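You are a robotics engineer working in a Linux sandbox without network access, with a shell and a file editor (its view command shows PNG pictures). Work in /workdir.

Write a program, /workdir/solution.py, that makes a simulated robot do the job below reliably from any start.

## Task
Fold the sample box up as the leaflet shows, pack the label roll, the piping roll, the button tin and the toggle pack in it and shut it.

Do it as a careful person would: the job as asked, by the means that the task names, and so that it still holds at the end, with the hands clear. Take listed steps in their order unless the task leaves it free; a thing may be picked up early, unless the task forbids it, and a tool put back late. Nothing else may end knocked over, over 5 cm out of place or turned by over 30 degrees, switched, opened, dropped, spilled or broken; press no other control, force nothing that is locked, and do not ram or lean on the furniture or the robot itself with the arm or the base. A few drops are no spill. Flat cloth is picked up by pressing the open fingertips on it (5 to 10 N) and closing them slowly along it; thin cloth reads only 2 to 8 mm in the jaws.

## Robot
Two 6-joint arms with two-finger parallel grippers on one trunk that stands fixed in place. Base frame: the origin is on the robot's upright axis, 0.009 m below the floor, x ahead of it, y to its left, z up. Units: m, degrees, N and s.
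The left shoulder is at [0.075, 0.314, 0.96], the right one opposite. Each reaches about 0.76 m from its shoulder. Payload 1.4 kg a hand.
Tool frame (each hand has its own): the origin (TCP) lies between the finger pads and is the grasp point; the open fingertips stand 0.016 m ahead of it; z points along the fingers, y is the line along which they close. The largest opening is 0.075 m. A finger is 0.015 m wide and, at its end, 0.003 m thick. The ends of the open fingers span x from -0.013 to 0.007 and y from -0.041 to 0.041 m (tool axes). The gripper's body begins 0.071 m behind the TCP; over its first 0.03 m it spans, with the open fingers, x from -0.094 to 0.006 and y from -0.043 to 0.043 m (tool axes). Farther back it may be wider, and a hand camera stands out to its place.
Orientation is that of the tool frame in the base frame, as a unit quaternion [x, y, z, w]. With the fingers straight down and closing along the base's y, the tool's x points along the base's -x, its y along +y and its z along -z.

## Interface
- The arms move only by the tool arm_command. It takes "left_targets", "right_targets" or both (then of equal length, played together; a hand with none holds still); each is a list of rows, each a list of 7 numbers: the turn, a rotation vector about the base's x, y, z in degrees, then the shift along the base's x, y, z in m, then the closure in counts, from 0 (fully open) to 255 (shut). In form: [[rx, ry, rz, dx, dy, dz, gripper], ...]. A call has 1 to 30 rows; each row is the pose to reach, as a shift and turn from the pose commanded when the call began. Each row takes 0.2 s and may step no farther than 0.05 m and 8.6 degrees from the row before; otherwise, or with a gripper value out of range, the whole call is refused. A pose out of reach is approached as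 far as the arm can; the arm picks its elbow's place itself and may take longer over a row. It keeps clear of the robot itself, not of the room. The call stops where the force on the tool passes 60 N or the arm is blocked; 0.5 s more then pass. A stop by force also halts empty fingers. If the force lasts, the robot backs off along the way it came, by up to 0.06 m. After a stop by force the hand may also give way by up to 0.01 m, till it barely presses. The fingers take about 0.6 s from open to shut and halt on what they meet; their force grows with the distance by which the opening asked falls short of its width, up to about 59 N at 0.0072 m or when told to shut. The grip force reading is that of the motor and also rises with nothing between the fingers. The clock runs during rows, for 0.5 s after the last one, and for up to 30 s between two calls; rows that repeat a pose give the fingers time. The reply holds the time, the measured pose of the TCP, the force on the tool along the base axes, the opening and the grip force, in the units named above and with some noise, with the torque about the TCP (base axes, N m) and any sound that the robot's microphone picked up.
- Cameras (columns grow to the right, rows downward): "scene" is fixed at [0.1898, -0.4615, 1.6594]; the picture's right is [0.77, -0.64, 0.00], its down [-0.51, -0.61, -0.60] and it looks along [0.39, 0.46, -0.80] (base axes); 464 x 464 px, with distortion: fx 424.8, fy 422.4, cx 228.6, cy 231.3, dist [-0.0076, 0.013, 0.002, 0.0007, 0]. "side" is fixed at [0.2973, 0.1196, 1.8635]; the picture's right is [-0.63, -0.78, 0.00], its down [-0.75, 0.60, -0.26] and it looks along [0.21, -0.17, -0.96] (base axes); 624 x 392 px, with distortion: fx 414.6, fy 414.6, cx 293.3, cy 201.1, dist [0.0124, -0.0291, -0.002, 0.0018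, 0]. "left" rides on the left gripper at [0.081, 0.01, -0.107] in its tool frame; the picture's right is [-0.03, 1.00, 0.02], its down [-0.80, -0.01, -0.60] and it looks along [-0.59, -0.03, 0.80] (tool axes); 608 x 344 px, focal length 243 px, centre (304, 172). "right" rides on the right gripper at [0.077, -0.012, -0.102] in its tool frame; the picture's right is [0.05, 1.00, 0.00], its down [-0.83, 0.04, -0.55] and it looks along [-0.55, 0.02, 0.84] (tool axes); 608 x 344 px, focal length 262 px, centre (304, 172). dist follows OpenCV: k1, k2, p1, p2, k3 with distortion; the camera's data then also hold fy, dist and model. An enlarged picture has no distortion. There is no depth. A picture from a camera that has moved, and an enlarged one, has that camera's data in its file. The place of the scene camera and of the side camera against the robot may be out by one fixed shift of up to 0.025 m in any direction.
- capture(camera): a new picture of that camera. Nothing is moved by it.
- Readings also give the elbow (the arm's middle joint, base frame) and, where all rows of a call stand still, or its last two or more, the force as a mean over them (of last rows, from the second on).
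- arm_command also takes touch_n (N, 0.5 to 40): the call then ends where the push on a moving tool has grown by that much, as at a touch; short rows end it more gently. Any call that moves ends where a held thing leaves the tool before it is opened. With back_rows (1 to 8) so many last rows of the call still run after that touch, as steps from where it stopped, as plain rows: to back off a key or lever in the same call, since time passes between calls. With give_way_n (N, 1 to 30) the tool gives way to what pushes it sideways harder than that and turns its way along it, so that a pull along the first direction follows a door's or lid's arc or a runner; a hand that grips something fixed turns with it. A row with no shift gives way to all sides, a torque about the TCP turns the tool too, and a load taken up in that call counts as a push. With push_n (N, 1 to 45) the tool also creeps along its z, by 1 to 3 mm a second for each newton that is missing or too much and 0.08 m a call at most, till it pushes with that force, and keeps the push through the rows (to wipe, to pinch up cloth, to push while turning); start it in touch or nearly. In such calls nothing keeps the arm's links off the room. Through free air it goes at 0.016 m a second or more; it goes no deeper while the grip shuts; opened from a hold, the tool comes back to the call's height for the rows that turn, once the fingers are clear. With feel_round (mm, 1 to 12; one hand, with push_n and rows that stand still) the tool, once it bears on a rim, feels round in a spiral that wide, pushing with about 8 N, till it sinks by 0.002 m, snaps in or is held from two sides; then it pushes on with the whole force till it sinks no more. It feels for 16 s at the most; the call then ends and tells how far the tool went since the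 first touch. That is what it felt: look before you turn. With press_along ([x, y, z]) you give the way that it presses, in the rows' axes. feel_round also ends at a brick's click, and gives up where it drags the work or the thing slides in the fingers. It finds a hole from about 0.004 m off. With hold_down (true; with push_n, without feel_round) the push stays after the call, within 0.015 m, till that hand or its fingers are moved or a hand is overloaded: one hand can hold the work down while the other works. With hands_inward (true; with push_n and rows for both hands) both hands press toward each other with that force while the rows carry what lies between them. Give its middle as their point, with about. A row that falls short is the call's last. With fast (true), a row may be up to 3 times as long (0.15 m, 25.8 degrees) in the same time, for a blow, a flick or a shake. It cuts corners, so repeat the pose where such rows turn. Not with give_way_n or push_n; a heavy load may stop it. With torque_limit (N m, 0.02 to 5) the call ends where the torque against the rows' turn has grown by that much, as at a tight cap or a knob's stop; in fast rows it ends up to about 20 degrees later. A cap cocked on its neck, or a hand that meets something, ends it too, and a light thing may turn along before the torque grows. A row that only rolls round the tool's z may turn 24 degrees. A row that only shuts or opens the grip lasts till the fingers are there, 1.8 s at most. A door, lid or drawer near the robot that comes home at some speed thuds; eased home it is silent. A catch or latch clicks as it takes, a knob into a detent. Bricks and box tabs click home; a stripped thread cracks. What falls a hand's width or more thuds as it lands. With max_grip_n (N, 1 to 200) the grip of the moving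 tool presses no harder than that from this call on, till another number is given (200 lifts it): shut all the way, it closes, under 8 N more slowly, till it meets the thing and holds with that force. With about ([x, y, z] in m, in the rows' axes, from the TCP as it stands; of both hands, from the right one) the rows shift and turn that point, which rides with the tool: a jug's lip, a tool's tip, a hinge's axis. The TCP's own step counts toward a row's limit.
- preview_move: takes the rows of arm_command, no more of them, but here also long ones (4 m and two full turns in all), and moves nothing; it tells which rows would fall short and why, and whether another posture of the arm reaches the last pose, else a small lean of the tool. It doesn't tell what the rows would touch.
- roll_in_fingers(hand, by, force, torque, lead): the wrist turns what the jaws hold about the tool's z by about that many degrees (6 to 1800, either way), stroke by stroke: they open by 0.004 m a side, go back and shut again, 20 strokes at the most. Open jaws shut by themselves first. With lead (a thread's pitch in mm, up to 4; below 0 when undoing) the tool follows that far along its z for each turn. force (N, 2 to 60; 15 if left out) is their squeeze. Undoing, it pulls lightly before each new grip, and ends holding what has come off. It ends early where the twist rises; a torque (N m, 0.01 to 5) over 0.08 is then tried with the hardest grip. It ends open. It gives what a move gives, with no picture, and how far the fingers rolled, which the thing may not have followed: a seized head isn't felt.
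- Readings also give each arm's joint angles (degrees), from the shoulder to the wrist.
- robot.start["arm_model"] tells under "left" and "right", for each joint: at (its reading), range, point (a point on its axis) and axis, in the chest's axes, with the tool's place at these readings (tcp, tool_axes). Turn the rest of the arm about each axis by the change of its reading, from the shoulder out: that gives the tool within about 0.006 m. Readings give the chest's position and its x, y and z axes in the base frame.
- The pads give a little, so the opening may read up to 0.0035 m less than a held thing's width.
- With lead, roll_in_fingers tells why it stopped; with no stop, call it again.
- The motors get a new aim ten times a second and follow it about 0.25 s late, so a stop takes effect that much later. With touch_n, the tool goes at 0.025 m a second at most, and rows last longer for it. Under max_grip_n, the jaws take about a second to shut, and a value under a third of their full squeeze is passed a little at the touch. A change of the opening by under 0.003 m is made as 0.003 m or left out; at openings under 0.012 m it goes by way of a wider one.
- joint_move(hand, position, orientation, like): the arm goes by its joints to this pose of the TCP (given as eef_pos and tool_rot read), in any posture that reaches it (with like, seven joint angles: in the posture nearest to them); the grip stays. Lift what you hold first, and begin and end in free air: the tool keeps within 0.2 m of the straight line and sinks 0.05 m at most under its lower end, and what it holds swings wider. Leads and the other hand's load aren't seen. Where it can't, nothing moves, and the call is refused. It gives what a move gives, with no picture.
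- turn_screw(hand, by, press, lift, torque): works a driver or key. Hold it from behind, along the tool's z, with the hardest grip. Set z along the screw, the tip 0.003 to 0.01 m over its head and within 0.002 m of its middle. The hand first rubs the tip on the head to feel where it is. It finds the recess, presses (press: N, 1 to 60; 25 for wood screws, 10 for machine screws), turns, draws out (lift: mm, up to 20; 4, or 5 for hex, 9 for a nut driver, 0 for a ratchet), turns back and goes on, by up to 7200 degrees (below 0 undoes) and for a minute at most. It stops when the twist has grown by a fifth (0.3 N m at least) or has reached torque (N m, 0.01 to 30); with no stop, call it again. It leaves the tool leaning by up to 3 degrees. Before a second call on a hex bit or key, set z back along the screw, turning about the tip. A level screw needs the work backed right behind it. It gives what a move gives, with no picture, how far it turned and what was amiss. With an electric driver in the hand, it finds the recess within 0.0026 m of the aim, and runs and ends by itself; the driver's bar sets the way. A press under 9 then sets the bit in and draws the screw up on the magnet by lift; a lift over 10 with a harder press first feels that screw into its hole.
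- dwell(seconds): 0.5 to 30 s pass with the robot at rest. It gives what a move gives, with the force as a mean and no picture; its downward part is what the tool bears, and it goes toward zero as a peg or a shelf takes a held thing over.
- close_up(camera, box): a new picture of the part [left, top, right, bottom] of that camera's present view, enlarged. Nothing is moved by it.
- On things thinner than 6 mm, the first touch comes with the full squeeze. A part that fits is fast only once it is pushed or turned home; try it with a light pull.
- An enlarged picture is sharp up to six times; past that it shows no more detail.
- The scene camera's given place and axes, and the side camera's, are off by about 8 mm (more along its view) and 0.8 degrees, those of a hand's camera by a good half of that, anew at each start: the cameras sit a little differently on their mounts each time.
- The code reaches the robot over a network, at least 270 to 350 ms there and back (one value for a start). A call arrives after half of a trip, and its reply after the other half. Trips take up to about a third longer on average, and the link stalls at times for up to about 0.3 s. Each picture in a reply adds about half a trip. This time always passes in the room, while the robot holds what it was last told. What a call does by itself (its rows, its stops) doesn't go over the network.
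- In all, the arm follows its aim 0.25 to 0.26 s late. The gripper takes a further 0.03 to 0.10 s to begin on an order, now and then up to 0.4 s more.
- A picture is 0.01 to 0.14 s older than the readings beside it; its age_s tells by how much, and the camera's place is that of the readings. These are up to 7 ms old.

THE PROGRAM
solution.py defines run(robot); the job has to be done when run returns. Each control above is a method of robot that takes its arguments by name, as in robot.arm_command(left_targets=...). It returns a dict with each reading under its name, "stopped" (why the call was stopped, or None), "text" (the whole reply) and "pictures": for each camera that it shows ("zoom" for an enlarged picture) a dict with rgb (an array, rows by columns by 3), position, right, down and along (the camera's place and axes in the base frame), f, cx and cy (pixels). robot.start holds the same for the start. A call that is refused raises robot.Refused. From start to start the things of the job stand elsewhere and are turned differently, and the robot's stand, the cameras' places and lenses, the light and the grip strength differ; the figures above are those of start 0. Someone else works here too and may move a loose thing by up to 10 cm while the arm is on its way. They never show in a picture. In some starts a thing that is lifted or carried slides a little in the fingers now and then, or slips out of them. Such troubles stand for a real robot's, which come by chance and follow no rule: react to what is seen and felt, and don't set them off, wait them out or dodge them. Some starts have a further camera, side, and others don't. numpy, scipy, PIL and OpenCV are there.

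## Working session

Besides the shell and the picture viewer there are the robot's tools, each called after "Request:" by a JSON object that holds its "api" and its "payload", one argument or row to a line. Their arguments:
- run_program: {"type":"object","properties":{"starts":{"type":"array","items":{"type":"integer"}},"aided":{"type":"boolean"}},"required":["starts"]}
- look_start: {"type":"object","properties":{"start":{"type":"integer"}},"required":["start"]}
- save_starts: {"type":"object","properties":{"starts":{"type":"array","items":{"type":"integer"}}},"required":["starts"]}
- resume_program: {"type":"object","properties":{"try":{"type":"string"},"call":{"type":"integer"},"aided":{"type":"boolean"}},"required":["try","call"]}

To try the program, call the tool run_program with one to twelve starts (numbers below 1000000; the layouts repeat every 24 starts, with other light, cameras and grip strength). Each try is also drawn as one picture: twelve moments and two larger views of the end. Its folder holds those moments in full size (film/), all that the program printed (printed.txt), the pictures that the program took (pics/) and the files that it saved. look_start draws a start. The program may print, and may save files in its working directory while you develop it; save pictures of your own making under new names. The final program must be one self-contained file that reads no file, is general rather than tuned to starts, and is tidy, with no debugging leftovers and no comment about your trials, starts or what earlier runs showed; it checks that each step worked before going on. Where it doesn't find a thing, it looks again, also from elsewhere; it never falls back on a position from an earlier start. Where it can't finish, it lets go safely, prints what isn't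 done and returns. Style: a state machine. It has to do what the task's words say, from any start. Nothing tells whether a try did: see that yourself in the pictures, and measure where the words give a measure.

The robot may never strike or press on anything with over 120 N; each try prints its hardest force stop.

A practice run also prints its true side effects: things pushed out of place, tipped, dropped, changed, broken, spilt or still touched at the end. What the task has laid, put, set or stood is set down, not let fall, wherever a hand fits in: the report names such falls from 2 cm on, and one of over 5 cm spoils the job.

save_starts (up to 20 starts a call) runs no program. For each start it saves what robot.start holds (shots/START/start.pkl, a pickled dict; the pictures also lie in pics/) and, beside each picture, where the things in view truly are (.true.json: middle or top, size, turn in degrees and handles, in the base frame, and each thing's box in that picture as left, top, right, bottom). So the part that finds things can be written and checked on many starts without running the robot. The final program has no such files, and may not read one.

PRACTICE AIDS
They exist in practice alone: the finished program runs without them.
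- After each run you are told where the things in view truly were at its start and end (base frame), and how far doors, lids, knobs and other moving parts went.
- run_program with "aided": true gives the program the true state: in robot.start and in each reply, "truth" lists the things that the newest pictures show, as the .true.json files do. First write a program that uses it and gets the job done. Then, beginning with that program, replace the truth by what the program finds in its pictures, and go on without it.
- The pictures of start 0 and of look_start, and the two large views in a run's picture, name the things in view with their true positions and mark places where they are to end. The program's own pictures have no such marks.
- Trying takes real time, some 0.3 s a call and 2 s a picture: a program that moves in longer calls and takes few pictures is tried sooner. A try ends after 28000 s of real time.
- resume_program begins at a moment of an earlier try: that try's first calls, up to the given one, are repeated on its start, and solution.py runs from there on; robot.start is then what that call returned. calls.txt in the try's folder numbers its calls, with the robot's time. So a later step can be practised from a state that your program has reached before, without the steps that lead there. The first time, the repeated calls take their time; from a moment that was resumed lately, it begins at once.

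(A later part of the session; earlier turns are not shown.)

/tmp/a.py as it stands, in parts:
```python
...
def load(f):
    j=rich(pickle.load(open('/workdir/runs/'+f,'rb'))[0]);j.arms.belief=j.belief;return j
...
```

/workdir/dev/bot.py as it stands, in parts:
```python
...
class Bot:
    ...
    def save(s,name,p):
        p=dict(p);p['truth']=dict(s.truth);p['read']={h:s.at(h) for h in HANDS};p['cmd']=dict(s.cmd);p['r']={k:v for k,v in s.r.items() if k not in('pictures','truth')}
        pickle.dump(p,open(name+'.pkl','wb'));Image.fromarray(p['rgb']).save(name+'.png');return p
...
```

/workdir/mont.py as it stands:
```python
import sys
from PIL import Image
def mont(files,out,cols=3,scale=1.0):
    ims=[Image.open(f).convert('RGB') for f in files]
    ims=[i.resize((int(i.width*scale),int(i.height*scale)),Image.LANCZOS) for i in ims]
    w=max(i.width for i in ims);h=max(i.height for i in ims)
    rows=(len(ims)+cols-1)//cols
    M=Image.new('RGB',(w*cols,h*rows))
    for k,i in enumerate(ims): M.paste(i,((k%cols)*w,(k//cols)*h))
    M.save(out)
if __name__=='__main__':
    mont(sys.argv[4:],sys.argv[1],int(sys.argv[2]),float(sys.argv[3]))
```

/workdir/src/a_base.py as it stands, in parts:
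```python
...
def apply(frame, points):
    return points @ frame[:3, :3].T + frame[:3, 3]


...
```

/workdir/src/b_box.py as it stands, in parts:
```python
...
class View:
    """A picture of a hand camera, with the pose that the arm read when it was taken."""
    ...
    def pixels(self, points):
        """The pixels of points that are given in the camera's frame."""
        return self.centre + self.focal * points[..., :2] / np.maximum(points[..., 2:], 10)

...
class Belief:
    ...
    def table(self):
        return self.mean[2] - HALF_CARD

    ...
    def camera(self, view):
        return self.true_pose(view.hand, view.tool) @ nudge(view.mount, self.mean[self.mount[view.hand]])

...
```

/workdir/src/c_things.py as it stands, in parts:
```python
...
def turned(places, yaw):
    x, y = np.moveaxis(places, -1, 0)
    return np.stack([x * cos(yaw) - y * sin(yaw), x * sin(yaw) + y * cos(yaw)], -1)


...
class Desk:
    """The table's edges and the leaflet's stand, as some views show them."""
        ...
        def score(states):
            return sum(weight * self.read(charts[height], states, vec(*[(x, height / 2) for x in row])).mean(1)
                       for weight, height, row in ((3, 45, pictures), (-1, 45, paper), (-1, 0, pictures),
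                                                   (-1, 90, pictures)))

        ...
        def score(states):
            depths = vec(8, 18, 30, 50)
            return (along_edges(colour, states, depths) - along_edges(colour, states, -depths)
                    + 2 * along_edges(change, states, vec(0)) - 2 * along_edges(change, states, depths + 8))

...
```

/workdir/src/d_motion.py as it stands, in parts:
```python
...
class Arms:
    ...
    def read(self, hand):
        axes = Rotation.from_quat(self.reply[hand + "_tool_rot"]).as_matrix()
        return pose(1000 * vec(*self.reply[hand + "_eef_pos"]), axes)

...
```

```bash
cd /workdir && grep -E "^(41|42|43|44|45|46[1-6]) " runs/116_start25/log.txt | cut -c1-120; python3 - <<'E'
import glob,re
rows=[]
for f in sorted(glob.glob('runs/1[01]*/log.txt')+glob.glob('runs/09[5-9]*/log.txt')):
    L=open(f).read().split('\n');T={}
    try:
        for l in open(f.replace('log.txt','calls.txt')):
            w=l.split()
            if w and w[0].isdigit(): T[int(w[0])]=float(w[1])
    except Exception: continue
    thing=None
    for i,l in enumerate(L):
        w=l.split()
        if 'SIGHT' in l: thing=w[2]
        if len(w)>1 and w[1]=='pick:8' and thing in('toggle','button'):
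            n=int(w[0]);g=[re.search(r' g(\S+)',x)[1] for x in L[i:i+3] if ' g' in x]
            z=re.search(r'(-?\d+)\] g',l)[1]
            if n in T and n-1 in T: rows.append((thing,round(T[n]-T[n-1],1),z,*g))
for t in('toggle','button'): print(t,' | '.join(' '.join(map(str,r[1:])) for r in sorted(set(rows)) if r[0]==t))
E
```

```text
41 pick:6 l[ 170 -113    2] g74/0 | 
42 pick:8 l[ 172 -113   -1] g38/5 | 
43 pick:10 l[ 172 -112    1] g38/6 | 
44 pick:11 l[ 172 -112    1] g38/6 | 
45 convey:3 l[ 278 -203   32] g38/6 | 
461 pick:6 l[-241  276    2] g75/0 | 
462 pick:8 l[-241  275    0] g34/21 |  heard: crack
463 pick:10 l[-242  274    2] g33/5 | 
464 pick:11 l[-242  274    2] g33/5 | 
465 convey:3 l[-307  104   43] g33/5 | 
466 convey:3 l[-146   21   61] g33/5 | 
toggle 3.1 3 44/9 44/9 44/9 | 3.3 0 40/6 40/6 40/6 | 3.3 0 42/7 42/7 42/7 | 3.3 1 40/6 40/5 40/6 | 3.3 1 42/6 42/6 42/6 | 3.3 2 44/7 44/6 44/5 | 3.3 3 40/3 40/3 40/3 | 3.3 3 40/5 40/5 40/6 | 3.4 -1 38/5 38/6 38/6 | 3.4 -1 40/8 40/9 40/9 | 3.4 0 39/4 39/5 39/5 | 3.4 0 40/8 40/8 40/7 | 3.4 1 38/4 38/3 38/4 | 3.4 1 38/8 38/8 38/8 | 3.4 1 40/5 40/5 40/5 | 3.4 1 40/6 40/6 40/6 | 3.4 2 42/4 42/3 42/3 | 3.5 1 44/6 44/6 44/7 | 3.5 2 39/7 39/7 39/6 | 3.5 2 40/6 40/7 40/7 | 3.6 1 40/4 40/4 40/4 | 3.7 0 42/7 42/7 42/7 | 3.7 3 40/6 41/7 41/7 | 3.8 3 42/7 42/7 42/7 | 3.9 1 40/7 40/8 40/7 | 3.9 2 40/5 40/5 40/6 | 4.0 -1 40/7 40/7 40/7 | 4.0 0 39/6 39/7 39/7 | 4.0 0 40/7 40/7 40/8 | 4.0 1 40/6 40/7 40/7 | 4.0 1 41/7 41/7 41/7 | 4.0 1 42/8 42/8 42/7 | 4.1 0 34/21 33/5 33/5 | 4.1 4 37/6 37/6 37/6 | 4.3 2 36/6 36/6 36/6 | 5.8 1 48/3 44/9 44/8
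button 2.5 1 52/5 52/5 52/6 | 2.6 0 52/10 52/10 52/10 | 2.6 1 51/7 51/7 51/6 | 2.6 1 52/10 52/11 52/11 | 2.6 1 52/6 52/6 52/6 | 2.6 1 52/6 52/6 52/7 | 2.6 2 51/5 51/5 51/5 | 2.6 2 52/7 52/6 52/7 | 2.6 3 52/6 52/6 52/6 | 2.6 3 52/8 52/9 52/9 | 2.7 0 51/6 51/5 51/6 | 2.7 1 52/10 52/9 52/9 | 2.7 2 51/6 51/5 51/5 | 2.7 3 52/7 52/7 52/7 | 2.8 1 48/6 48/6 48/7 | 2.8 1 48/7 48/6 48/6 | 2.8 2 48/6 48/6 48/6 | 2.8 2 48/7 48/6 48/7 | 2.8 2 48/7 48/8 48/7 | 2.8 3 48/9 48/9 48/9 | 2.9 0 46/4 46/5 46/5 | 2.9 0 46/6 46/5 46/6 | 2.9 2 51/6 51/7 51/6 | 3.0 -1 46/6 46/6 46/6 | 3.0 0 46/5 46/5 46/6 | 3.0 1 46/5 46/5 46/5 | 3.0 1 51/6 51/6 51/6 | 3.1 -1 46/6 46/5 46/5 | 3.1 0 46/5 46/5 46/5 | 3.1 1 51/7 51/7 51/7 | 3.1 2 45/9 45/9 45/8 | 3.1 2 51/7 51/6 51/7 | 3.1 3 51/6 51/7 51/7 | 3.2 1 52/7 52/7 52/7 | 3.2 2 52/6 52/7 52/7 | 3.3 1 50/6 50/6 50/6 | 3.3 1 51/6 51/6 51/6 | 3.4 4 52/7 52/7 52/6 | 3.5 0 46/6 46/6 46/6 | 3.5 3 45/6 45/6 45/6 | 3.6 1 45/6 45/6 45/6 | 3.6 1 51/6 51/6 51/6 | 3.6 2 45/7 45/6 45/5
```

```bash
cd /workdir; grep -n "TROUBLE" runs/116_start33/log.txt | head -2; awk '$1+0>=485 && $1+0<=520 || /TROUBLE/' runs/116_start33/log.txt | cut -c1-330 | head -50
```

```text
584:TROUBLE an arm could not follow its path
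604:TROUBLE the toggle pack is not to be seen
485 pack_thing:14 r[ 169 -284   74] g56/0 | 
486 find:4 r[ 189 -233   53] g75/0 | 
487 SIGHT toggle pack 0.69 [ 345. -288.] [-12.  -7.]
488 pick:6 r[ 188 -231    3] g75/0 | 
489 pick:8 r[ 188 -231    3] g40/6 | 
490 pick:10 r[ 188 -231    5] g41/7 | 
491 pick:11 r[ 188 -232    5] g41/7 | 
492 convey:3 r[ 167 -283   44] g41/7 | 
493 convey:3 r[  40 -128   61] g41/7 | 
494 SEE l  q0.96 moved [0 4 0] err [-2 -8  0 -2] bw+3 ls+3 lbe+3
495 convey:3 r[  41 -125   62] g41/7 | 
496 put:4 r[ 35 -21   7] g40/6 F[ 0  0 -2] | box[434  12 750 -50   0]
497 put:6 r[ 35 -20   9] g51/0 F[ 0  0 -2] | box[431   9 750 -51   0] right hand out of reach, approached as far as the arm can: row 1 (row 1: the arm can't take that pose from this posture; short by 0.0 m and 3.0 degrees)
498 put:6 | 
499 put:6 | 
TROUBLE an arm could not follow its path
500 let_go:5 | 
501 let_go:5 r[ 36 -21   8] g51/0 | 
502 let_go:9 r[ 185 -235   34] g52/0 | 
503 let_go:10 r[ 186 -232    4] g52/0 | 
504 let_go:14 r[ 186 -232    4] g75/0 | 
505 let_go:16 r[ 185 -233   70] g75/0 | 
506 let_go:17 | 
507 view_from:3 | 
508 SEE l  q0.98 moved [-2  3  0] err [-3 -8  0 -1] f+3 ls+3 lbe+3
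509 find_box:8 | 
510 view_from:3 | 
511 SEE r  q0.97 moved [1 1 0] err [-4 -8  0 -2] ls+3 lbe+3 lw+3
512 find_box:8 | 
513 find:4 r[ 179 -240   53] g75/0 | 
514 SIGHT toggle pack 0.09 [ 251. -398.] [-178. -363.]
515 view_from:3 | 
517 view_from:3 | 
518 SIGHT toggle pack 0.30 [485. -39.] [56. -4.]
TROUBLE the toggle pack is not to be seen
519 let_go:5 | 
520 let_go:5 | 
TROUBLE the toggle pack is not to be seen
TROUBLE the toggle pack is not to be seen
TROUBLE the toggle pack is not to be seen
```

```bash
cd /workdir && grep -E "BRING|STROKE|TROUBLE|SIGHT" runs/116_start34/log.txt | cut -c1-130 | head -60
```

```text
26 SIGHT label roll 0.78 [392. 231.] [-6. -3.]
26 SIGHT piping roll 0.93 [ 448. -330.] [-12.   0.]
26 SIGHT button tin 0.84 [238. 231.] [-7. -1.]
26 SIGHT toggle pack 0.81 [ 413. -205.] [-8. -5.]
28 SIGHT toggle pack 0.72 [ 415. -201.] [-6. -1.]
37 SIGHT toggle pack 0.73 [ 353.2 -298.2] [-7.8 -1.2]
40 SIGHT button tin 0.80 [238. 232.] [-7.  0.]
49 SIGHT button tin 0.79 [301.  360.2] [-8.  -1.8]
51 SIGHT label roll 0.71 [390. 233.] [-8. -1.]
60 SIGHT label roll 0.69 [405. 360.] [-6. -3.]
70 BRING False [267. 140. -83.] r[-18,-36,10,7] all -36 crowd 25
79 BRING False [289. 119. -78.] r[-8,-13,16,9] all -13 crowd 38
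87 BRING False [298. 134. -73.] r[-6,-13,15,3] all -13 crowd 14
95 BRING False [318. 149. -73.] r[0,-30,21,7] all -31 crowd 8
103 BRING False [304. 146. -77.] r[-7,-29,14,4] all -29 crowd 16
111 BRING False [292. 147. -80.] r[-12,-31,9,2] all -31 crowd 21
119 BRING False [294. 137. -81.] r[-12,-15,9,3] all -16 crowd 33
127 BRING False [268. 130. -85.] r[-19,-29,8,7] all -29 crowd 36
135 BRING False [272. 107. -82.] r[-17,-19,10,7] all -19 crowd 49
143 BRING False [280. 140. -84.] r[-15,-41,11,8] all -42 crowd 34
151 BRING False [265. 130. -87.] r[-22,-29,7,6] all -30 crowd 38
161 BRING False [290.  95. -75.] r[-6,-13,18,9] all -13 crowd 51
170 BRING False [299. 152. -78.] r[-9,-36,12,4] all -36 crowd 14
179 BRING False [291. 147. -81.] r[-13,-32,8,2] all -33 crowd 23
187 BRING False [269. 135. -87.] r[-20,-35,8,7] all -36 crowd 39
195 BRING False [261. 114. -88.] r[-24,-23,7,6] all -24 crowd 38
203 BRING False [400. 204. -89.] l[20,13,39,32] all 14 crowd 41
203 STROKE left left side -1 8 0
214 STROKE left left side -1 8 18
221 STROKE left left side -1 8 25
228 STROKE left left side -1 8 35
235 STROKE left left side -1 8 51
242 STROKE left right side 1 24 -0
253 STROKE left right side 1 24 8
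262 STROKE left right side 1 24 20
269 STROKE left right side 1 24 38
284 BRING False [387. 148. -69.] r[1,-26] l[4,10,5,17,31,16,20,50,54,45,38,38,33,0] all -27 crowd 21
292 BRING False [370. 162. -68.] r[2,-4] l[-1,6,0,11,25,11,15,44,48,44,45,44,33,0] all -5 crowd 0
292 BRING True [370. 162. -68.] r[2,-4] l[-1,6,0,11,25,11,15,44,48,44,45,44,33,0] all -5 crowd 0
TROUBLE the right hand cannot reach its work
309 BRING False [371. 163. -68.] r[1,-25] l[-1,6,0,12,25,11,15,44,48,44,45,45,33,0] all -26 crowd 0
317 BRING False [367. 152. -65.] r[2,-2] l[-2,6,0,11,22,8,14,42,46,42,43,43,37,4] all -2 crowd 0
317 BRING True [367. 152. -65.] r[2,-2] l[-2,6,0,11,22,8,14,42,46,42,43,43,37,4] all -2 crowd 0
TROUBLE an arm could not follow its path
349 BRING False [372. 162. -68.] r[1,-25] l[0,7,0,12,26,11,16,45,49,44,44,44,32,0] all -26 crowd 0
357 BRING False [369. 163. -68.] r[2,-4] l[-1,6,0,11,24,10,15,43,48,43,45,45,33,0] all -4 crowd 0
357 BRING True [369. 163. -68.] r[2,-4] l[-1,6,0,11,24,10,15,43,48,43,45,45,33,0] all -4 crowd 0
TROUBLE the right hand cannot reach its work
366 BRING True [369. 163. -68.] r[2,-3] l[-1,6,0,11,25,10,15,44,48,43,45,45,33,0] all -3 crowd 0
TROUBLE the right hand cannot reach its work
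374 BRING True [369. 163. -68.] r[2,-2] l[-1,6,0,11,25,10,15,44,48,43,45,45,32,0] all -3 crowd 0
TROUBLE the right hand cannot reach its work
```

```bash
cd /workdir && sed -n '/^class Desk/,$p' src/c_things.py; cat /tmp/a.py; ls dev
```

```text
class Desk:
    """The table's edges and the leaflet's stand, as some views show them."""

    CELL = 5
    PLACES = grid((550, 0), (500, 850), CELL)

    def __init__(self, belief, views):
        def chart(feature, height):
            total = seen = 0
            for view in views:
                values = feature(np.log(plan(belief, view, self.PLACES, height)))
                rays = np.insert(self.PLACES, 2, belief.table, -1) - belief.camera(view)[:3, 3]
                weight = np.isfinite(values) * unit(rays)[..., 2] ** 4
                total, seen = total + weight * np.nan_to_num(values), seen + weight
            return cv2.blur(total / (seen + 1e-3), (3, 3))

        def brown(logs):
            return np.clip(logs @ vec(2, -1, -1) / 0.25 - 1, -1, 1)

        def pale_green(logs):
            return np.where(brown(logs) > 0, np.nan, np.clip((logs @ vec(-1, 2.3, -1) + 0.08) / 0.05, -1, 1))

        def changing(logs):
            slopes = np.concatenate(np.gradient(logs, axis=(0, 1)), -1)
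            return np.where(brown(logs) > 0, np.nan, np.minimum(norm(slopes, axis=-1) / 0.06, 1))

        self.stand = self.find_stand({height: chart(brown, height) for height in (0, 45, 90)})
        self.table = self.find_table(chart(pale_green, 0), chart(changing, 0))

    def read(self, chart, states, places):
        """The chart's values at places that are given in the frame (x, y, yaw) of each state."""
        cells = (states[:, None, :2] + turned(places, states[:, 2:3]) - self.PLACES[0, 0]) / self.CELL
        return sample(chart, cells[..., ::-1])

    def find_stand(self, charts):
        """The middle of the stand's front edge and its direction, from the two large pictures on the leaflet."""
        pictures, paper = [-130, -103, -76, 75, 97, 120], [-185, -165, -35, 0, 35, 160, 185]

        def score(states):
            return sum(weight * self.read(charts[height], states, vec(*[(x, height / 2) for x in row])).mean(1)
                       for weight, height, row in ((3, 45, pictures), (-1, 45, paper), (-1, 0, pictures),
                                                   (-1, 90, pictures)))

        return optimise(score, vec(700, 0, -90), vec(250, 700, 45), 3000)

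    def find_table(self, colour, change):
        """The middle of the table's front edge and its direction: the top is of one colour, which ends there."""
        def along_edges(chart, states, depths):
            ends = vec(*product(TABLE_HALF_WIDTH - depths, range(30, 300, 30)))
            places = np.r_[vec(*product(range(-570, 571, 30), depths)), ends, ends * [-1, 1]]
            return self.read(chart, states, places).mean(1)

        def score(states):
            depths = vec(8, 18, 30, 50)
            return (along_edges(colour, states, depths) - along_edges(colour, states, -depths)
                    + 2 * along_edges(change, states, vec(0)) - 2 * along_edges(change, states, depths + 8))

        return optimise(score, vec(230, 0, -90), vec(130, 250, 30))

    def support(self, places):
        """How far places lie within the table's edges."""
        return -outside_box(turned(places - self.table[:2], -self.table[2]) - (0, 400), (TABLE_HALF_WIDTH, 400))

    def clearance(self, places):
        """How far places lie from the foot of the stand."""
        return outside_box(turned(places - self.stand[:2], -self.stand[2]) - (0, 200), (210, 200))


import sys;sys.path[:0]=['/workdir']
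from solution import *
def load(f):
    j=rich(pickle.load(open('/workdir/runs/'+f,'rb'))[0]);j.arms.belief=j.belief;return j
if __name__=='__main__':
  for f,h,st in(('102_start0/state347','right',('right wing',1,24)),('102_start0/state71','right',('right side',1,16)),('102_start7/state70','right',('left side',1,8))):
    try: j=load(f)
    except Exception as e: print(e);continue
    for tilt in (0,8,16,24):
        w=framed(j.belief.box,crease_way(*st[:2],tilt,8,-3.5,56,36,4));q=joints_for(h,w.tool)
        raw=np.degrees(levers(h,q,w.point)@w.push/JOINT_STIFFNESS);g=giving(h,q,w)
        print(f,tilt,q,raw,g,change_between(w.tool,chain(h,q+g*(1+FLEX))[0]))
__pycache__
bot.py
cal.py
dry.py
ed.py
exp_flat.py
flat.py
flex.py
inbox.py
kin.py
meet.npy
meet.py
meet2.npy
meet4.npy
mkdry.py
off.py
ops.py
ov.py
strokes.py
tips.py
top.py
xshove.py
xstroke.py
```

View /workdir/runs/116_start34/film.png

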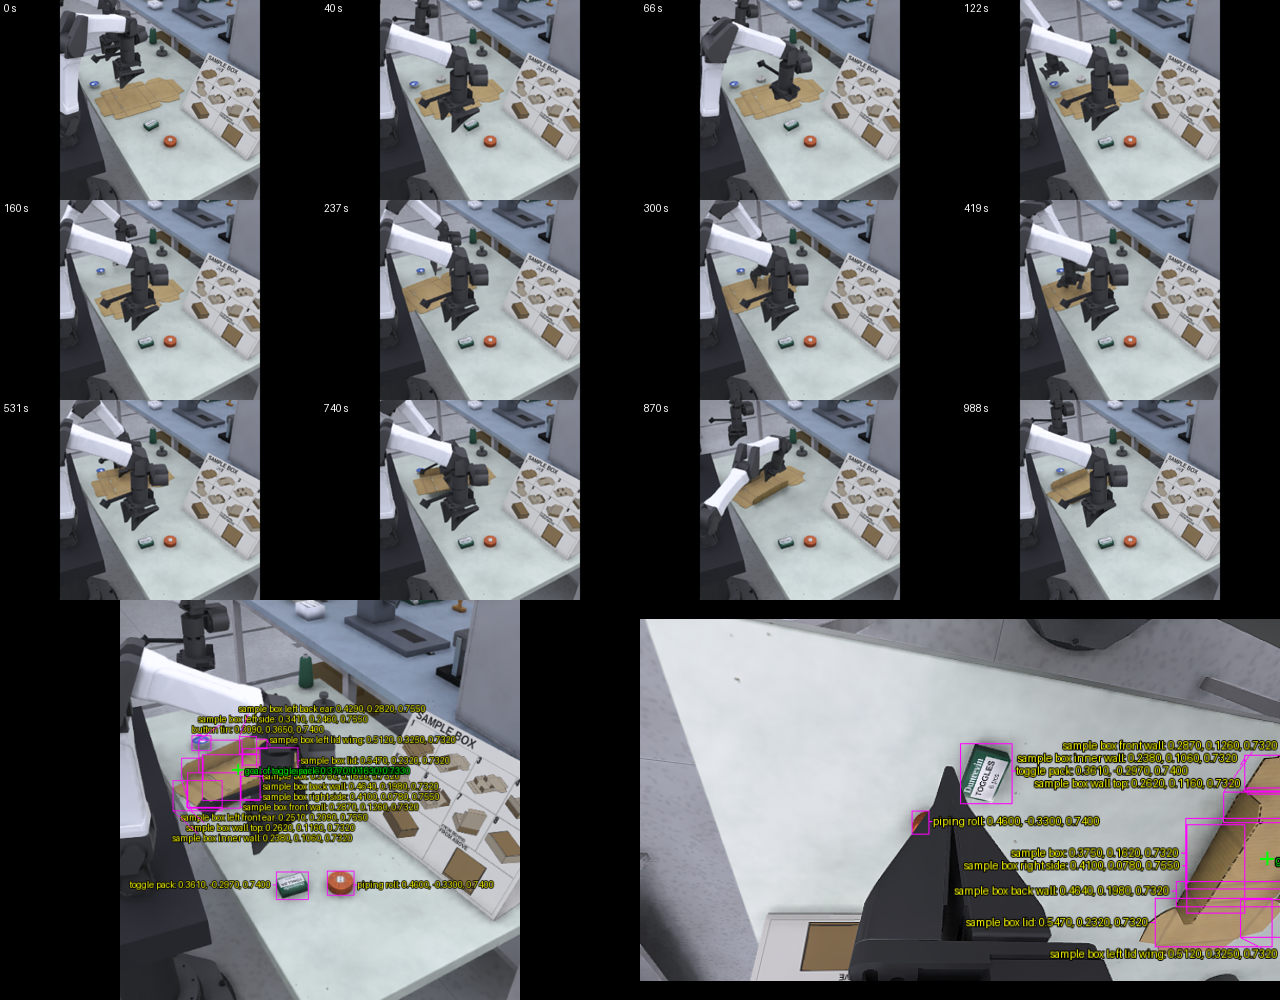

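```bash
cd /workdir && cat > /tmp/b.py <<'E'
import sys;sys.path[:0]=['/tmp']
from a import *
import glob
for f in sorted(glob.glob('runs/1*/state26')+glob.glob('runs/099*/state26'),key=lambda f:int(f.split('start')[1].split('/')[0])%24):
    j=load(f[5:]);print(f[5:-8],j.desk.stand,j.desk.table)
E
python3 /tmp/b.py; sed -n '1,/^class Desk/p' src/c_things.py
```

```text
110_start0 [ 794.8 -144.6  -90.4] [297.2  74.8 -75.7]
103_start0 [ 795.9 -145.2  -89.5] [297.   74.1 -75.7]
102_start0 [ 799.  -145.1  -89.7] [296.7  74.5 -75.7]
099_start0 [ 796.4 -145.   -89.2] [296.5  74.9 -75.7]
103_start1 [ 581.6 -444.5  -92.7] [212.9 -78.1 -94.5]
116_start25 [ 578.8 -448.2  -93.9] [213.6 -75.9 -94.6]
110_start2 [ 486.3 -470.8 -102.7] [176.3 -46.2 -98.1]
116_start27 [ 655.6 -376.7  -86.4] [177.6 -67.3 -84.6]
099_start3 [ 648.5 -370.5  -89.6] [178.1 -67.1 -84.6]
116_start28 [ 713.9 -320.4  -69.7] [222.9 -27.  -78.8]
110_start4 [ 727.2 -326.1  -65.8] [223.2 -26.1 -78.8]
110_start5 [ 577.5 -418.6  -82.8] [224.3 -64.1 -87.6]
110_start6 [ 601.3 -484.4 -111.4] [265.5 -56.2 -99.7]
102_start7 [ 601.4 -204.4  -92.6] [173.2  86.4 -83.5]
110_start31 [ 608.9 -209.2  -90.6] [172.9  87.3 -83.2]
116_start55 [ 606.2 -204.   -91.9] [172.6  87.6 -83.2]
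099_start7 [ 601.6 -203.9  -92.8] [174.2  85.4 -83.4]
103_start8 [ 576.6 -530.1  -90.9] [ 265.  -110.4  -96.2]
099_start8 [ 575.8 -529.3  -91.9] [ 264.5 -110.6  -96.1]
102_start9 [ 665.7 -348.4  -62.7] [195.1 -31.1 -82.9]
116_start33 [ 665.6 -351.6  -61.5] [195.1 -31.1 -83.1]
102_start10 [ 639.8 -328.6  -75.9] [208.  -11.5 -82.8]
116_start34 [ 573.1 -148.4  -65.3] [206.9 -12.2 -83. ]
103_start11 [ 577.1 -395.6 -103.9] [229.9  -5.  -96.7]
# ------------------------------------------------------------------------------ the table's things

THINGS = ("label roll", "piping roll", "button tin", "toggle pack")
THING_HEIGHT, THING_RADIUS, TABLE_HALF_WIDTH = 20, 35, 615
Sighting = namedtuple("Sighting", "likeness place yaw")


def grid(centre, reach, cell):
    steps = [cell * np.arange(-(side // cell), side // cell + 1) for side in reach]
    return np.stack(np.meshgrid(*steps, indexing="ij"), -1) + vec(*centre)


def turned(places, yaw):
    x, y = np.moveaxis(places, -1, 0)
    return np.stack([x * cos(yaw) - y * sin(yaw), x * sin(yaw) + y * cos(yaw)], -1)


def outside_box(places, half):
    """How far places lie outside a box round the origin; negative inside."""
    over = abs(places) - half
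    return norm(np.maximum(over, 0), axis=-1) + np.minimum(over.max(-1), 0)


def plan(belief, view, places, height):
    """The view's colours at a grid of places this high over the table; NaN where it does not show them."""
    points = apply(inv(belief.camera(view)), np.insert(places, 2, belief.table + height, -1))
    pixels = view.pixels(points).astype(np.float32)
    black = view.dark & (view.colour[..., 1] < 1.2 * view.colour[..., 0])
    parts = cv2.connectedComponents(black.astype(np.uint8))[1]
    gripper = cv2.dilate(np.isin(parts, parts[-3][parts[-3] > 0]).astype(np.uint8), np.ones((7, 7)))
    colours = cv2.remap(view.colour, pixels[..., 0], pixels[..., 1], cv2.INTER_LINEAR)
    colours[~view.shows(pixels) | (points[..., 2] < 20) | (sample(gripper, pixels, 0) > 0)] = np.nan
    return colours


def looks_of(thing, step):
    """The ways that a thing may look: its yaw, how much narrower a grip has left it, and how bright it is."""
    if thing == "toggle pack":
        return product(range(0, 360, step), [1], [1])
    shapes = [(0, 1), *((yaw, 0.62) for yaw in range(0, 180, step + 15) if "roll" in thing)]
    return [(*shape, light) for shape in shapes for light in ((0.8, 0.93, 1.06) if thing == "label roll" else (1,))]


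def portrait(thing, places, foot, narrowed, light):
    """A thing's colours at the level of its top, and which of the places belong to it or lie close round it.

    Its long side lies along x; its foot shows shifted against its top.
    """
    def beyond(at):
        return outside_box(at, (30, 20.5)) if thing == "toggle pack" else norm(at / (1, narrowed), axis=-1) - 25.5

    rim, white = beyond(places), (0.9, 0.88, 0.94)
    wall = np.min([beyond(places - part * foot) for part in np.linspace(0, 1, 6)], 0)
    layers = {
        "label roll": [(wall, (0.72, 0.71, 0.7)), (rim, (0.9, 0.86, 0.89)), (rim + 14.5, (0.8, 0.66, 0.58)),
                       (rim + 18, (0.94, 0.9, 0.98))],
        "piping roll": [(wall, (0.6, 0.3, 0.18)), (rim, (0.9, 0.48, 0.29)), (rim + 18.5, white)],
        "button tin": [(wall, (0.55, 0.55, 0.55)), (rim, white), (rim + 2, (0.47, 0.58, 0.92))],
        "toggle pack": [(wall, (0.2, 0.33, 0.27)), (outside_box(places + (0, 14), (23, 3.5)), (0.65, 0.72, 0.72)),
                        (outside_box(places - (0, 5), (27, 12.5)), white)],
    }[thing]
    colours = np.interp(wall, [0, 12], [0.72, 0.88])[..., None] * np.ones(3)
    for outside, colour in layers:
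        colours += np.clip(0.5 - outside / 3, 0, 1)[..., None] * (light * vec(*colour) - colours)
    return colours, wall < 10


def tones(colours):
    return np.sqrt(colours) @ vec([0.3, 2, 0], [0.3, -2, -2], [0.3, 0, 2])


def best_match(belief, view, thing, places, foot=ZERO[:2], allowed=True):
    """The place of the grid at which the view looks most like the thing."""
    cell = places[1, 0, 0] - places[0, 0, 0]
    seen = tones(np.nan_to_num(plan(belief, view, places, THING_HEIGHT), nan=0.8)).astype(np.float32)
    sightings = []
    for yaw, *look in looks_of(thing, round(3 * cell ** 2)):
        colours, mask = portrait(thing, turned(grid((0, 0), (48, 48), cell), -yaw), turned(foot, -yaw), *look)
        weights, drawn = mask / mask.sum(), tones(colours) - tones(colours[mask]).mean(0)
        common = sum(cv2.filter2D(seen[..., tone], -1, drawn[..., tone] * weights) for tone in range(3))
        spread = cv2.filter2D((seen ** 2).sum(2), -1, weights) - (cv2.filter2D(seen, -1, weights) ** 2).sum(2)
        likeness = allowed * 2 * common / (spread + (drawn[mask] ** 2).sum(1).mean())
        best = np.unravel_index(likeness.argmax(), likeness.shape)
        sightings.append(Sighting(likeness[best], places[best], yaw))
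    return max(sightings, key=lambda sighting: sighting.likeness)


def sight(belief, views, thing, places, allowed=True):
    """Seeks the thing over a coarse grid in each view, then closely round the best places."""
    near, sightings = grid((0, 0), (80, 80), 1), []
    rough = {view: best_match(belief, view, thing, places, allowed=allowed) for view in views}
    for view in sorted(views, key=lambda view: rough[view].likeness)[-3:]:
        camera, place = belief.camera(view)[:3, 3], rough[view].place
        foot = (camera[:2] - place) * THING_HEIGHT / (camera[2] - belief.table)
        sightings.append(best_match(belief, view, thing, place + near, foot, norm(near, axis=-1) < 36))
    return max(sightings, key=lambda sighting: sighting.likeness)


def optimise(score, centre, spread, count=400, rounds=8):
    """A state that scores highly, found by drawing ever closer round the best ones so far."""
    random = np.random.default_rng(0)
    states = centre + spread * random.uniform(-1, 1, (10 * count, len(centre)))
    for shrink in 0.25 * 0.6 ** np.arange(rounds):
        best = states[np.argsort(score(states))[-count // 10:]]
        states = np.r_[best, best.repeat(10, 0) + shrink * spread * random.normal(size=(count, len(centre)))]
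    return best[-1]


class Desk:
```

```bash
cd /workdir; ls runs/116_start34/0[012]*.png | head -12 | tr '\n' ' '; python3 mont.py /tmp/m.png 3 0.62 $(ls runs/116_start34/0[012]*.png | head -12); sed -n '/^class View/,/^class Belief/p' src/b_box.py
```

```text
runs/116_start34/004.png runs/116_start34/006.png runs/116_start34/008.png runs/116_start34/010.png runs/116_start34/012.png runs/116_start34/014.png runs/116_start34/016.png runs/116_start34/018.png runs/116_start34/020.png runs/116_start34/022.png runs/116_start34/024.png runs/116_start34/026.png class View:
    """A picture of a hand camera, with the pose that the arm read when it was taken."""

    def __init__(self, hand, picture, tool):
        self.hand, self.tool = hand, tool
        self.rgb = picture["rgb"].astype(np.float32)
        self.focal, self.centre = picture["f"], vec(picture["cx"], picture["cy"]) - 0.5
        self.size = vec(*self.rgb.shape[1::-1])
        left, _, right = np.linalg.svd(np.c_[picture["right"], picture["down"], picture["along"]])
        self.mount = inv(tool) @ pose(1000 * vec(*picture["position"]), left @ right)
        smooth = cv2.GaussianBlur(self.rgb, (0, 0), 0.8) + 4
        like_table = np.log(cv2.blur(smooth, (9, 9))) @ vec(-1, 2.4, -1)
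        white = np.median(smooth[like_table >= np.percentile(like_table, 82)], axis=0)
        self.colour = smooth / white
        self.warmth = (self.rgb / white) @ vec(1, -0.5, -0.5)
        self.card = (np.log(self.colour) @ vec(2, -1, -1) > 0.28) & (self.colour[..., 0] > 0.25)
        self.dark = ~self.card & (self.colour[..., 1] < 0.5)

    def pixels(self, points):
        """The pixels of points that are given in the camera's frame."""
        return self.centre + self.focal * points[..., :2] / np.maximum(points[..., 2:], 10)

    def shows(self, pixels, border=2):
        return ((pixels >= border) & (pixels <= self.size - 1 - border)).all(-1)


def sample(image, pixels, order=1):
    return map_coordinates(image, [pixels[..., 1], pixels[..., 0]], order=order, mode="nearest")


def silhouette(view, poses, shrink=1):
    """The mask that the panels, posed in the camera's frame, cover in the picture."""
    mask = np.zeros(view.card[::shrink, ::shrink].shape, np.uint8)
    for frame, panel in zip(poses, PANELS.values()):
        corners = view.pixels(apply(frame, panel.outline)) / shrink
        cv2.fillPoly(mask, [np.round(8 * corners).astype(np.int32)], 1, shift=3)
    return mask > 0


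def edge_points(poses, chosen, places=EDGE_PLACE):
    frames = poses[EDGE_PANEL[chosen]]
    return np.einsum("nij,nj->ni", frames[:, :3, :3], places[chosen]) + frames[:, :3, 3]


def match_outline(view, poses, reach):
    """Seeks the card's edge within reach pixels across the outline that the model should show.

    Gives the edge samples that were matched, their normals, the pixels found and how many were sought.
    """
    every = np.arange(len(EDGE_PANEL))
    points = edge_points(poses, every)
    along, out, face = (edge_points(poses, every, EDGE_PLACE + step) - points
                        for step in (EDGE_ALONG, EDGE_OUT, EDGE_FACE))
    pixels = view.pixels(points)
    normals = unit(view.pixels(points + along) - pixels + 1e-9)[:, ::-1] * [1, -1]
    normals *= np.sign(((view.pixels(points + out + face) - pixels) * normals).sum(1))[:, None]
    covered = silhouette(view, poses)
    free = ~(sample(covered, pixels + 2 * normals, 0) | sample(covered, pixels + 6 * normals, 0))
    grazed = (points * out).sum(1) * (points * face).sum(1) < 0
    hidden = sample(view.dark, pixels + 4 * normals, 0) | sample(view.dark, pixels - 4 * normals, 0)
    chosen = every[grazed & free & ~hidden & view.shows(pixels, 5) & (points[:, 2] > 30)]
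    pixels, normals = pixels[chosen], normals[chosen]

    offsets = np.arange(-reach - 2, reach + 2.1, 0.5)
    lines = pixels[:, None] + offsets[:, None] * normals[:, None]
    fall = -2 * gaussian_filter1d(sample(view.warmth, lines), 2, axis=1, order=1)
    beyond = lines + 4 * normals[:, None]
    usable = view.shows(lines) & (abs(offsets) <= reach) & ~sample(view.dark | view.card, beyond, 0)
    best = np.clip(np.argmax(fall * usable * np.exp(-0.5 * (offsets / reach) ** 2), 1), 1, len(offsets) - 2)
    rows = np.arange(len(best))
    before, peak, after = (fall[rows, best + step] for step in (-1, 0, 1))
    fine = np.clip(0.5 * (before - after) / np.minimum(before - 2 * peak + after, -1e-6), -1, 1)
    found = pixels + (offsets[best] + 0.5 * fine)[:, None] * normals
    good = (peak > 0.012) & usable[rows, best]
    return chosen[good], normals[good], found[good], len(chosen)


def find_fingertip(view, tip):
    """The pixel of a fingertip that is expected at this point of the tool, or None."""
    side, from_tool = np.sign(tip[1]), inv(view.mount)
    across, along = side * np.arange(-16, 16, 0.1), np.arange(-40, 35, 0.2)
    grid = view.pixels(apply(from_tool, tip + along[:, None, None] * Z + across[:, None] * Y)).astype(np.float32)
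    patch = cv2.remap(view.rgb.max(2), grid[..., 0], grid[..., 1], cv2.INTER_CUBIC)
    finger_level, ground_level = np.percentile(patch[:20], 8), np.median(patch[-150:])
    for _ in range(2):
        dark = cv2.morphologyEx((patch < (finger_level + ground_level) / 2).astype(np.uint8), cv2.MORPH_OPEN,
                                cv2.getStructuringElement(cv2.MORPH_ELLIPSE, (11, 11)))
        labels = cv2.connectedComponents(dark)[1]
        if not labels[0].any():
            return None
        finger = labels == np.bincount(labels[0][labels[0] > 0]).argmax()
        end = np.nonzero(finger.any(1))[0].max()
        if not 110 <= end <= len(along) - 20:
            return None
        middle = int(np.nonzero(finger[end - 25:end - 8])[1].mean())
        finger_level = np.median(patch[end - 55:end - 25][finger[end - 55:end - 25]])
        ground_level = np.percentile(patch[end - 20:end + 18, max(0, middle - 35):middle + 35], 65)
    rows = np.arange(end - 110, end - 20)
    rise = gaussian_filter1d(patch[rows], 5, axis=1, order=1)
    rim = len(across) - 1 - finger[rows, ::-1].argmax(1)
    rim = np.argmax(rise * (abs(np.arange(len(across)) - rim[:, None]) <= 10), 1)
    straight = np.ones(len(rows), bool)
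    for tolerance in (8, 5, 3):
        line = np.polyfit(rows[straight] - rows.mean(), rim[straight], 1)
        straight = abs(np.polyval(line, rows - rows.mean()) - rim) < tolerance
        if straight.mean() < 0.7:
            return None
    if not 15 < finger[end - 25:end - 8].sum(1).mean() < 62:
        return None
    return view.pixels(apply(from_tool, tip + vec(0, across[0] + side * (0.1 * line[1] - 3.6), along[end])))


def error_modes(hand, tool):
    """The ways in which the tool's true pose departs from its reading, one column each, at their usual size."""
    joints = joints_for(hand, tool)
    _, pivots, axes = chain(hand, joints)
    by_joint = np.r_[np.radians(np.cross(axes, tool[:3, 3] - pivots)).T, axes.T]
    by_base = np.eye(6)
    by_base[:3, 3:] = np.radians(np.cross(np.eye(3), tool[:3, 3] - pivots[0])).T
    ripples = [by_joint * vec(1, 1, 1, 2, 2, 2) * 0.14 * np.exp(-((joints - centre) / 30) ** 2)
               for centre in range(-150, 181, 30)]
    return np.hstack([by_joint * vec(1, 1, 1, 2, 2, 2), by_base * vec(3, 3, 3, 0.3, 0.3, 0.3),
                      by_joint * weight_torques(hand, joints) * vec(0, 0.1, 0.2, 1, 2, 0), *ripples])


class Belief:
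```

View /tmp/m.png

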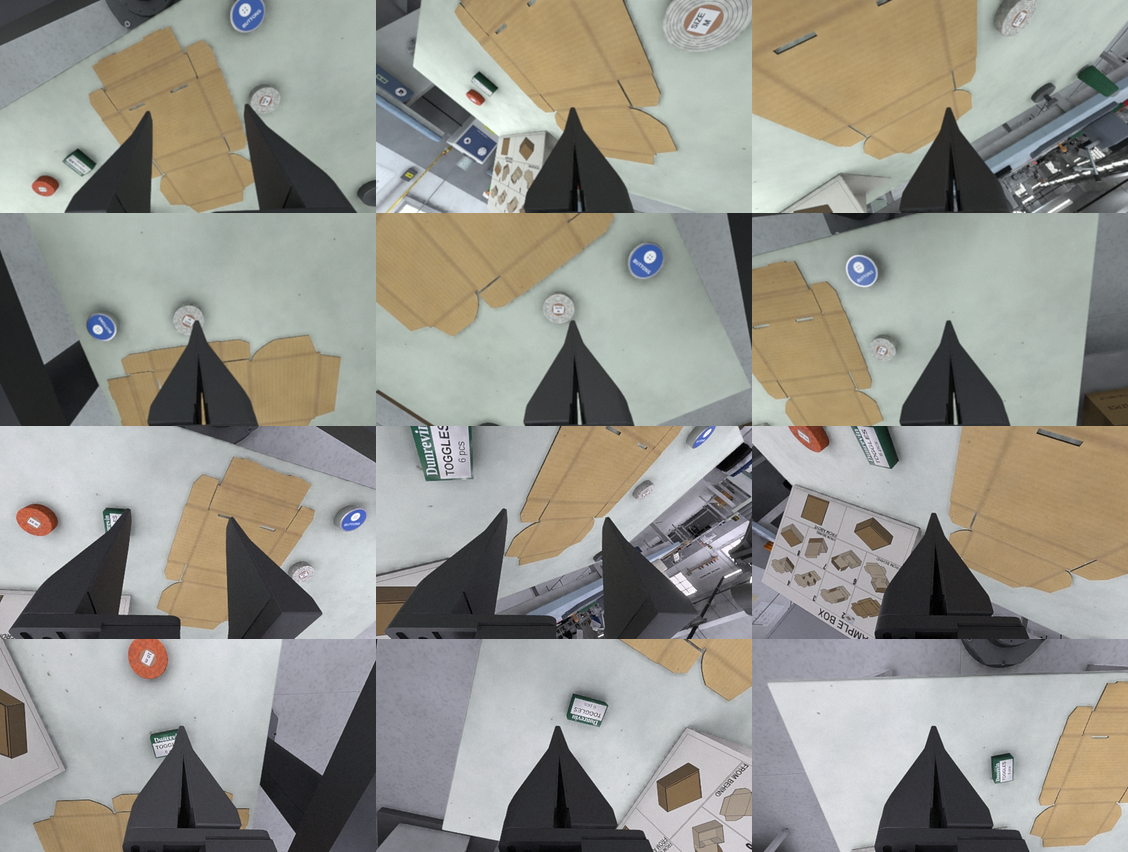

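```bash
cd /workdir && ls shots | tr '\n' ' '; ls shots/0/pics; python3 mont.py /tmp/m.png 6 0.42 $(for i in 0 1 2 3 4 5 6 7 8 9 10 11; do ls shots/$i/pics/*scene.png; done); sed -n '/^class Belief/,/^class OutlineFit/p' src/b_box.py
```

```text
0 1 10 11 2 3 4 5 6 7 8 9 000_left.json
000_left.png
000_left.true.json
000_right.json
000_right.png
000_right.true.json
000_scene.json
000_scene.png
000_scene.true.json
000_side.json
000_side.png
000_side.true.json
class Belief:
    """One Kalman filter over the box's pose and folds, the cameras' mounts and the arms' reading errors."""

    BOX, PLANAR, MODES = 4 + len(FOLDS), [0, 1, 3], 90
    JITTER = vec(0.5, 0.5, 0.5, 0.25, 0.25, 0.25)
    locked = ()

    def __init__(self):
        spread = [80, 100, 12, 180] + [0.2] * len(FOLDS)
        self.mount, self.arm = {}, {}
        for hand in SIDE:
            self.mount[hand] = np.arange(6) + len(spread)
            self.arm[hand] = np.arange(self.MODES) + len(spread) + 6
            spread += [7, 5, 7, 0.4, 0.4, 0.4] + [1] * self.MODES
        self.mean = np.zeros(len(spread))
        self.mean[:3] = 450, 0, 740
        self.cov = np.diag(np.square(spread))

    @property
    def box(self):
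        return flat_pose(*self.mean[:4])

    @property
    def table(self):
        return self.mean[2] - HALF_CARD

    def angle(self, fold):
        return self.mean[4 + FOLDS.index(fold)]

    def doubt(self, fold):
        return np.sqrt(np.diag(self.cov)[4 + FOLDS.index(fold)])

    def expect(self, fold, angle, spread):
        index = 4 + FOLDS.index(fold)
        self.cov[index] = self.cov[:, index] = 0
        self.mean[index], self.cov[index, index] = angle, spread ** 2

    def lock(self, angles):
        """These folds are held at their angles for good."""
        self.locked = tuple(angles)
        for fold, angle in angles.items():
            self.expect(fold, angle, 1)

    def loosen(self, shift, turn):
        """The box may have slid by about this much."""
        self.cov[self.PLANAR, self.PLANAR] += np.square([shift, shift, turn])

    def unsettle(self, folds, spread):
        """Those of these folds that have been bent may have given by about this much."""
        for fold in folds:
            if self.angle(fold) > 10 and self.doubt(fold) < spread and fold not in self.locked:
                self.expect(fold, self.angle(fold), spread)

    def true_pose(self, hand, read):
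        return nudge(read, error_modes(hand, read) @ self.mean[self.arm[hand]])

    def reading_for(self, hand, true):
        read = true
        for _ in range(2):
            read = nudge(true, -error_modes(hand, read) @ self.mean[self.arm[hand]])
        return read

    def camera(self, view):
        return self.true_pose(view.hand, view.tool) @ nudge(view.mount, self.mean[self.mount[view.hand]])

    def see_fingertips(self, view, gap):
        """Learns how the camera sits on the hand from where both fingertips show."""
        tips = vec(*[(6, side * (gap / 2 + 1.9), 16) for side in (-1, 1)])
        found = [find_fingertip(view, tip) for tip in tips]
        if any(pixel is None for pixel in found):
            return False
        index = self.mount[view.hand]

        def predict(error):
            return view.pixels(apply(inv(nudge(view.mount, error)), tips - [[0, -0.6, 0], [0, 0.6, 0]])).ravel()

        error, cov = self.mean[index], self.cov[np.ix_(index, index)]
        for _ in range(3):
            slope = np.transpose([predict(error + 0.01 * step) - predict(error) for step in np.eye(6)]) / 0.01
            surprise = np.ravel(found) - predict(error) + slope @ (error - self.mean[index])
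            weight = inv(slope @ cov @ slope.T + 0.1 * np.eye(4))
            gain = self.cov[:, index] @ slope.T @ weight
            error = self.mean[index] + gain[index] @ surprise
        if surprise @ weight @ surprise > 25:
            return False
        self.mean += gain @ surprise
        self.cov -= gain @ slope @ self.cov[index]
        return True

    def see_box(self, view, search=False):
        """Fits the box's outline in the view and, if that succeeds, learns from it."""
        pick = np.eye(len(self.mean))
        link = np.vstack([pick[:self.BOX], pick[self.mount[view.hand]],
                          error_modes(view.hand, view.tool) @ pick[self.arm[view.hand]]])
        prior, cov = link @ self.mean, link @ self.cov @ link.T
        cov[-6:, -6:] += np.diag(self.JITTER ** 2)
        fit = OutlineFit(view, prior, cov)
        starts = fit.likely_starts() if search else fit.fold_starts()
        quality, state, left_over = max((fit.refine(start) for start in starts), key=fit.credit)
        if quality < 0.7:
            return False
        gain = self.cov @ link.T @ inv(cov)
        self.mean += gain @ (state - prior)
        self.cov -= gain @ (cov - left_over) @ gain.T
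        self.cov = (self.cov + self.cov.T) / 2
        return True


class OutlineFit:
```

View /tmp/m.png

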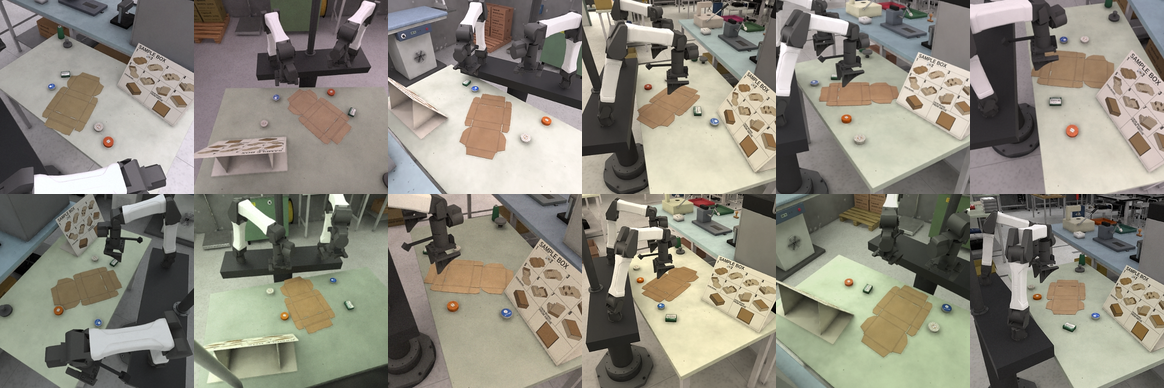

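```bash
cd /workdir && cat > dev/stand.py <<'E'
import sys;sys.path[:0]=['/tmp']
from a import *
import glob,solution
def views_of(d):
    r=[]
    for f in sorted(glob.glob(d+'/0[012]*.pkl'))[:12]:
        s=pickle.load(open(f,'rb'));r.append(View(s['hand'],s['p'],s['tool']))
    return r
opt=solution.optimise;got=[]
def spy(score,c,s,n=400,rounds=8):
    b=opt(score,c,s,n,rounds);o=opt(lambda st:score(st)-9*(norm(st[:,:2]-b[:2],axis=-1)<60),c,s,n,rounds);got.append((b,score(b[None])[0],o,score(o[None])[0]));return b
solution.optimise=spy
if __name__=='__main__':
  for f in sorted(glob.glob('runs/11*/state26')+glob.glob('runs/10[23]*/state26'),key=lambda f:int(f.split('start')[1].split('/')[0])%24):
    if len(sys.argv)>1 and not any(a in f for a in sys.argv[1:]): continue
    j=load(f[5:]);got.clear();t=time.process_time();d=Desk(j.belief,views_of(f[:-8]));g=sorted(got,key=lambda g:-g[0][0])
    print(f[5:-8],g[0][0].round(),'%.2f vs %.2f'%(g[0][1],g[0][3]),'rel',turned(d.stand[:2]-d.table[:2],-d.table[2]).round(),'%.0f'%(d.stand[2]-d.table[2]),'| table %.2f vs %.2f'%(g[1][1],g[1][3]),(g[1][2]-g[1][0]).round(),flush=True)
E
python3 dev/stand.py
```

```text
110_start0 [ 795. -145.  -90.] 4.89 vs 3.45 rel [336. 428.] -15 | table 2.28 vs 1.67 [ 18. -72.  -0.]
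103_start0 [ 796. -145.  -89.] 4.92 vs 3.29 rel [336. 429.] -14 | table 2.29 vs 1.68 [ 16. -66.  -0.]
102_start0 [ 799. -145.  -90.] 4.93 vs 3.24 rel [337. 432.] -14 | table 2.28 vs 1.67 [-27. 104.   0.]
116_start25 [ 579. -448.  -94.] 4.79 vs 2.92 rel [342. 394.] 1 | table 2.43 vs 1.70 [ -5. -60.  -0.]
103_start1 [ 582. -444.  -93.] 5.35 vs 4.31 rel [336. 396.] 2 | table 2.59 vs 1.86 [ 5. 67. -0.]
110_start2 [ 486. -471. -103.] 5.54 vs 4.09 rel [376. 367.] -5 | table 1.81 vs 1.32 [60.  6. -7.]
116_start27 [ 656. -377.  -86.] 4.73 vs 3.40 rel [353. 447.] -2 | table 2.25 vs 1.40 [-6. 60. -0.]
116_start28 [ 714. -320.  -70.] 5.25 vs 3.92 rel [383. 424.] 9 | table 2.98 vs 1.90 [ 15. -73.   0.]
110_start4 [ 727. -326.  -66.] 5.21 vs 3.95 rel [392. 436.] 13 | table 2.88 vs 1.79 [ 14. -70.  -0.]
110_start5 [ 577. -419.  -83.] 5.09 vs 3.81 rel [369. 338.] 5 | table 2.99 vs 1.96 [-3. 70. -0.]
110_start6 [ 601. -484. -111.] 5.19 vs 4.98 rel [366. 403.] -12 | table 2.65 vs 1.99 [ 9. 63.  0.]
110_start31 [ 609. -209.  -91.] 5.30 vs 3.83 rel [346. 398.] -7 | table 2.50 vs 1.50 [  9. -66.  -0.]
116_start55 [ 606. -204.  -92.] 4.88 vs 3.59 rel [341. 396.] -9 | table 1.51 vs 0.97 [ 11. -85.  -0.]
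102_start7 [ 601. -204.  -93.] 4.90 vs 3.59 rel [337. 393.] -9 | table 1.85 vs 1.35 [  13. -110.   -0.]
103_start8 [ 577. -530.  -91.] 5.07 vs 3.75 rel [383. 355.] 5 | table 2.69 vs 1.93 [ 7. 70.  0.]
116_start33 [ 666. -352.  -61.] 5.45 vs 3.58 rel [375. 429.] 22 | table 2.05 vs 1.41 [96. -3.  9.]
102_start9 [ 666. -348.  -63.] 5.16 vs 3.23 rel [373. 428.] 20 | table 2.01 vs 1.42 [103.  -3.  10.]
116_start34 [ 573. -148.  -65.] 3.46 vs 3.30 rel [180. 347.] 18 | table 2.66 vs 1.64 [  8. -61.   0.]
102_start10 [ 640. -329.  -76.] 4.95 vs 3.43 rel [369. 389.] 7 | table 2.81 vs 1.81 [  9. -67.   0.]
103_start11 [ 577. -396. -104.] 4.88 vs 3.72 rel [348. 390.] -7 | table 2.87 vs 1.98 [ 7. 60. -0.]
```

```bash
cd /workdir && cat > /tmp/c.py <<'E'
import sys;sys.path[:0]=['dev']
from stand import *
ims=[]
for r in('102_start10','116_start33','110_start31'):
    j=load(r+'/state26');vs=views_of('runs/'+r);st=j.desk.stand
    xs,hs=np.meshgrid(np.arange(-220,220,1.),np.arange(300,-20,-1.))
    P=np.dstack([st[:2]+turned(np.dstack([xs,hs/2]),st[2]),j.belief.table+hs]);v=vs[8]
    px=v.pixels(apply(inv(j.belief.camera(v)),P)).astype(np.float32);im=cv2.remap(v.rgb,px[...,0],px[...,1],1).astype(np.uint8)
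    for h in range(0,300,50): im[300-h,::4]=(255,0,0)
    for x in range(-200,201,50): im[::4,x+220]=(0,0,255)
    ims.append(im)
Image.fromarray(np.hstack(ims)).save('/tmp/m.png')
E
python3 /tmp/c.py
```

```text
(no output)
```

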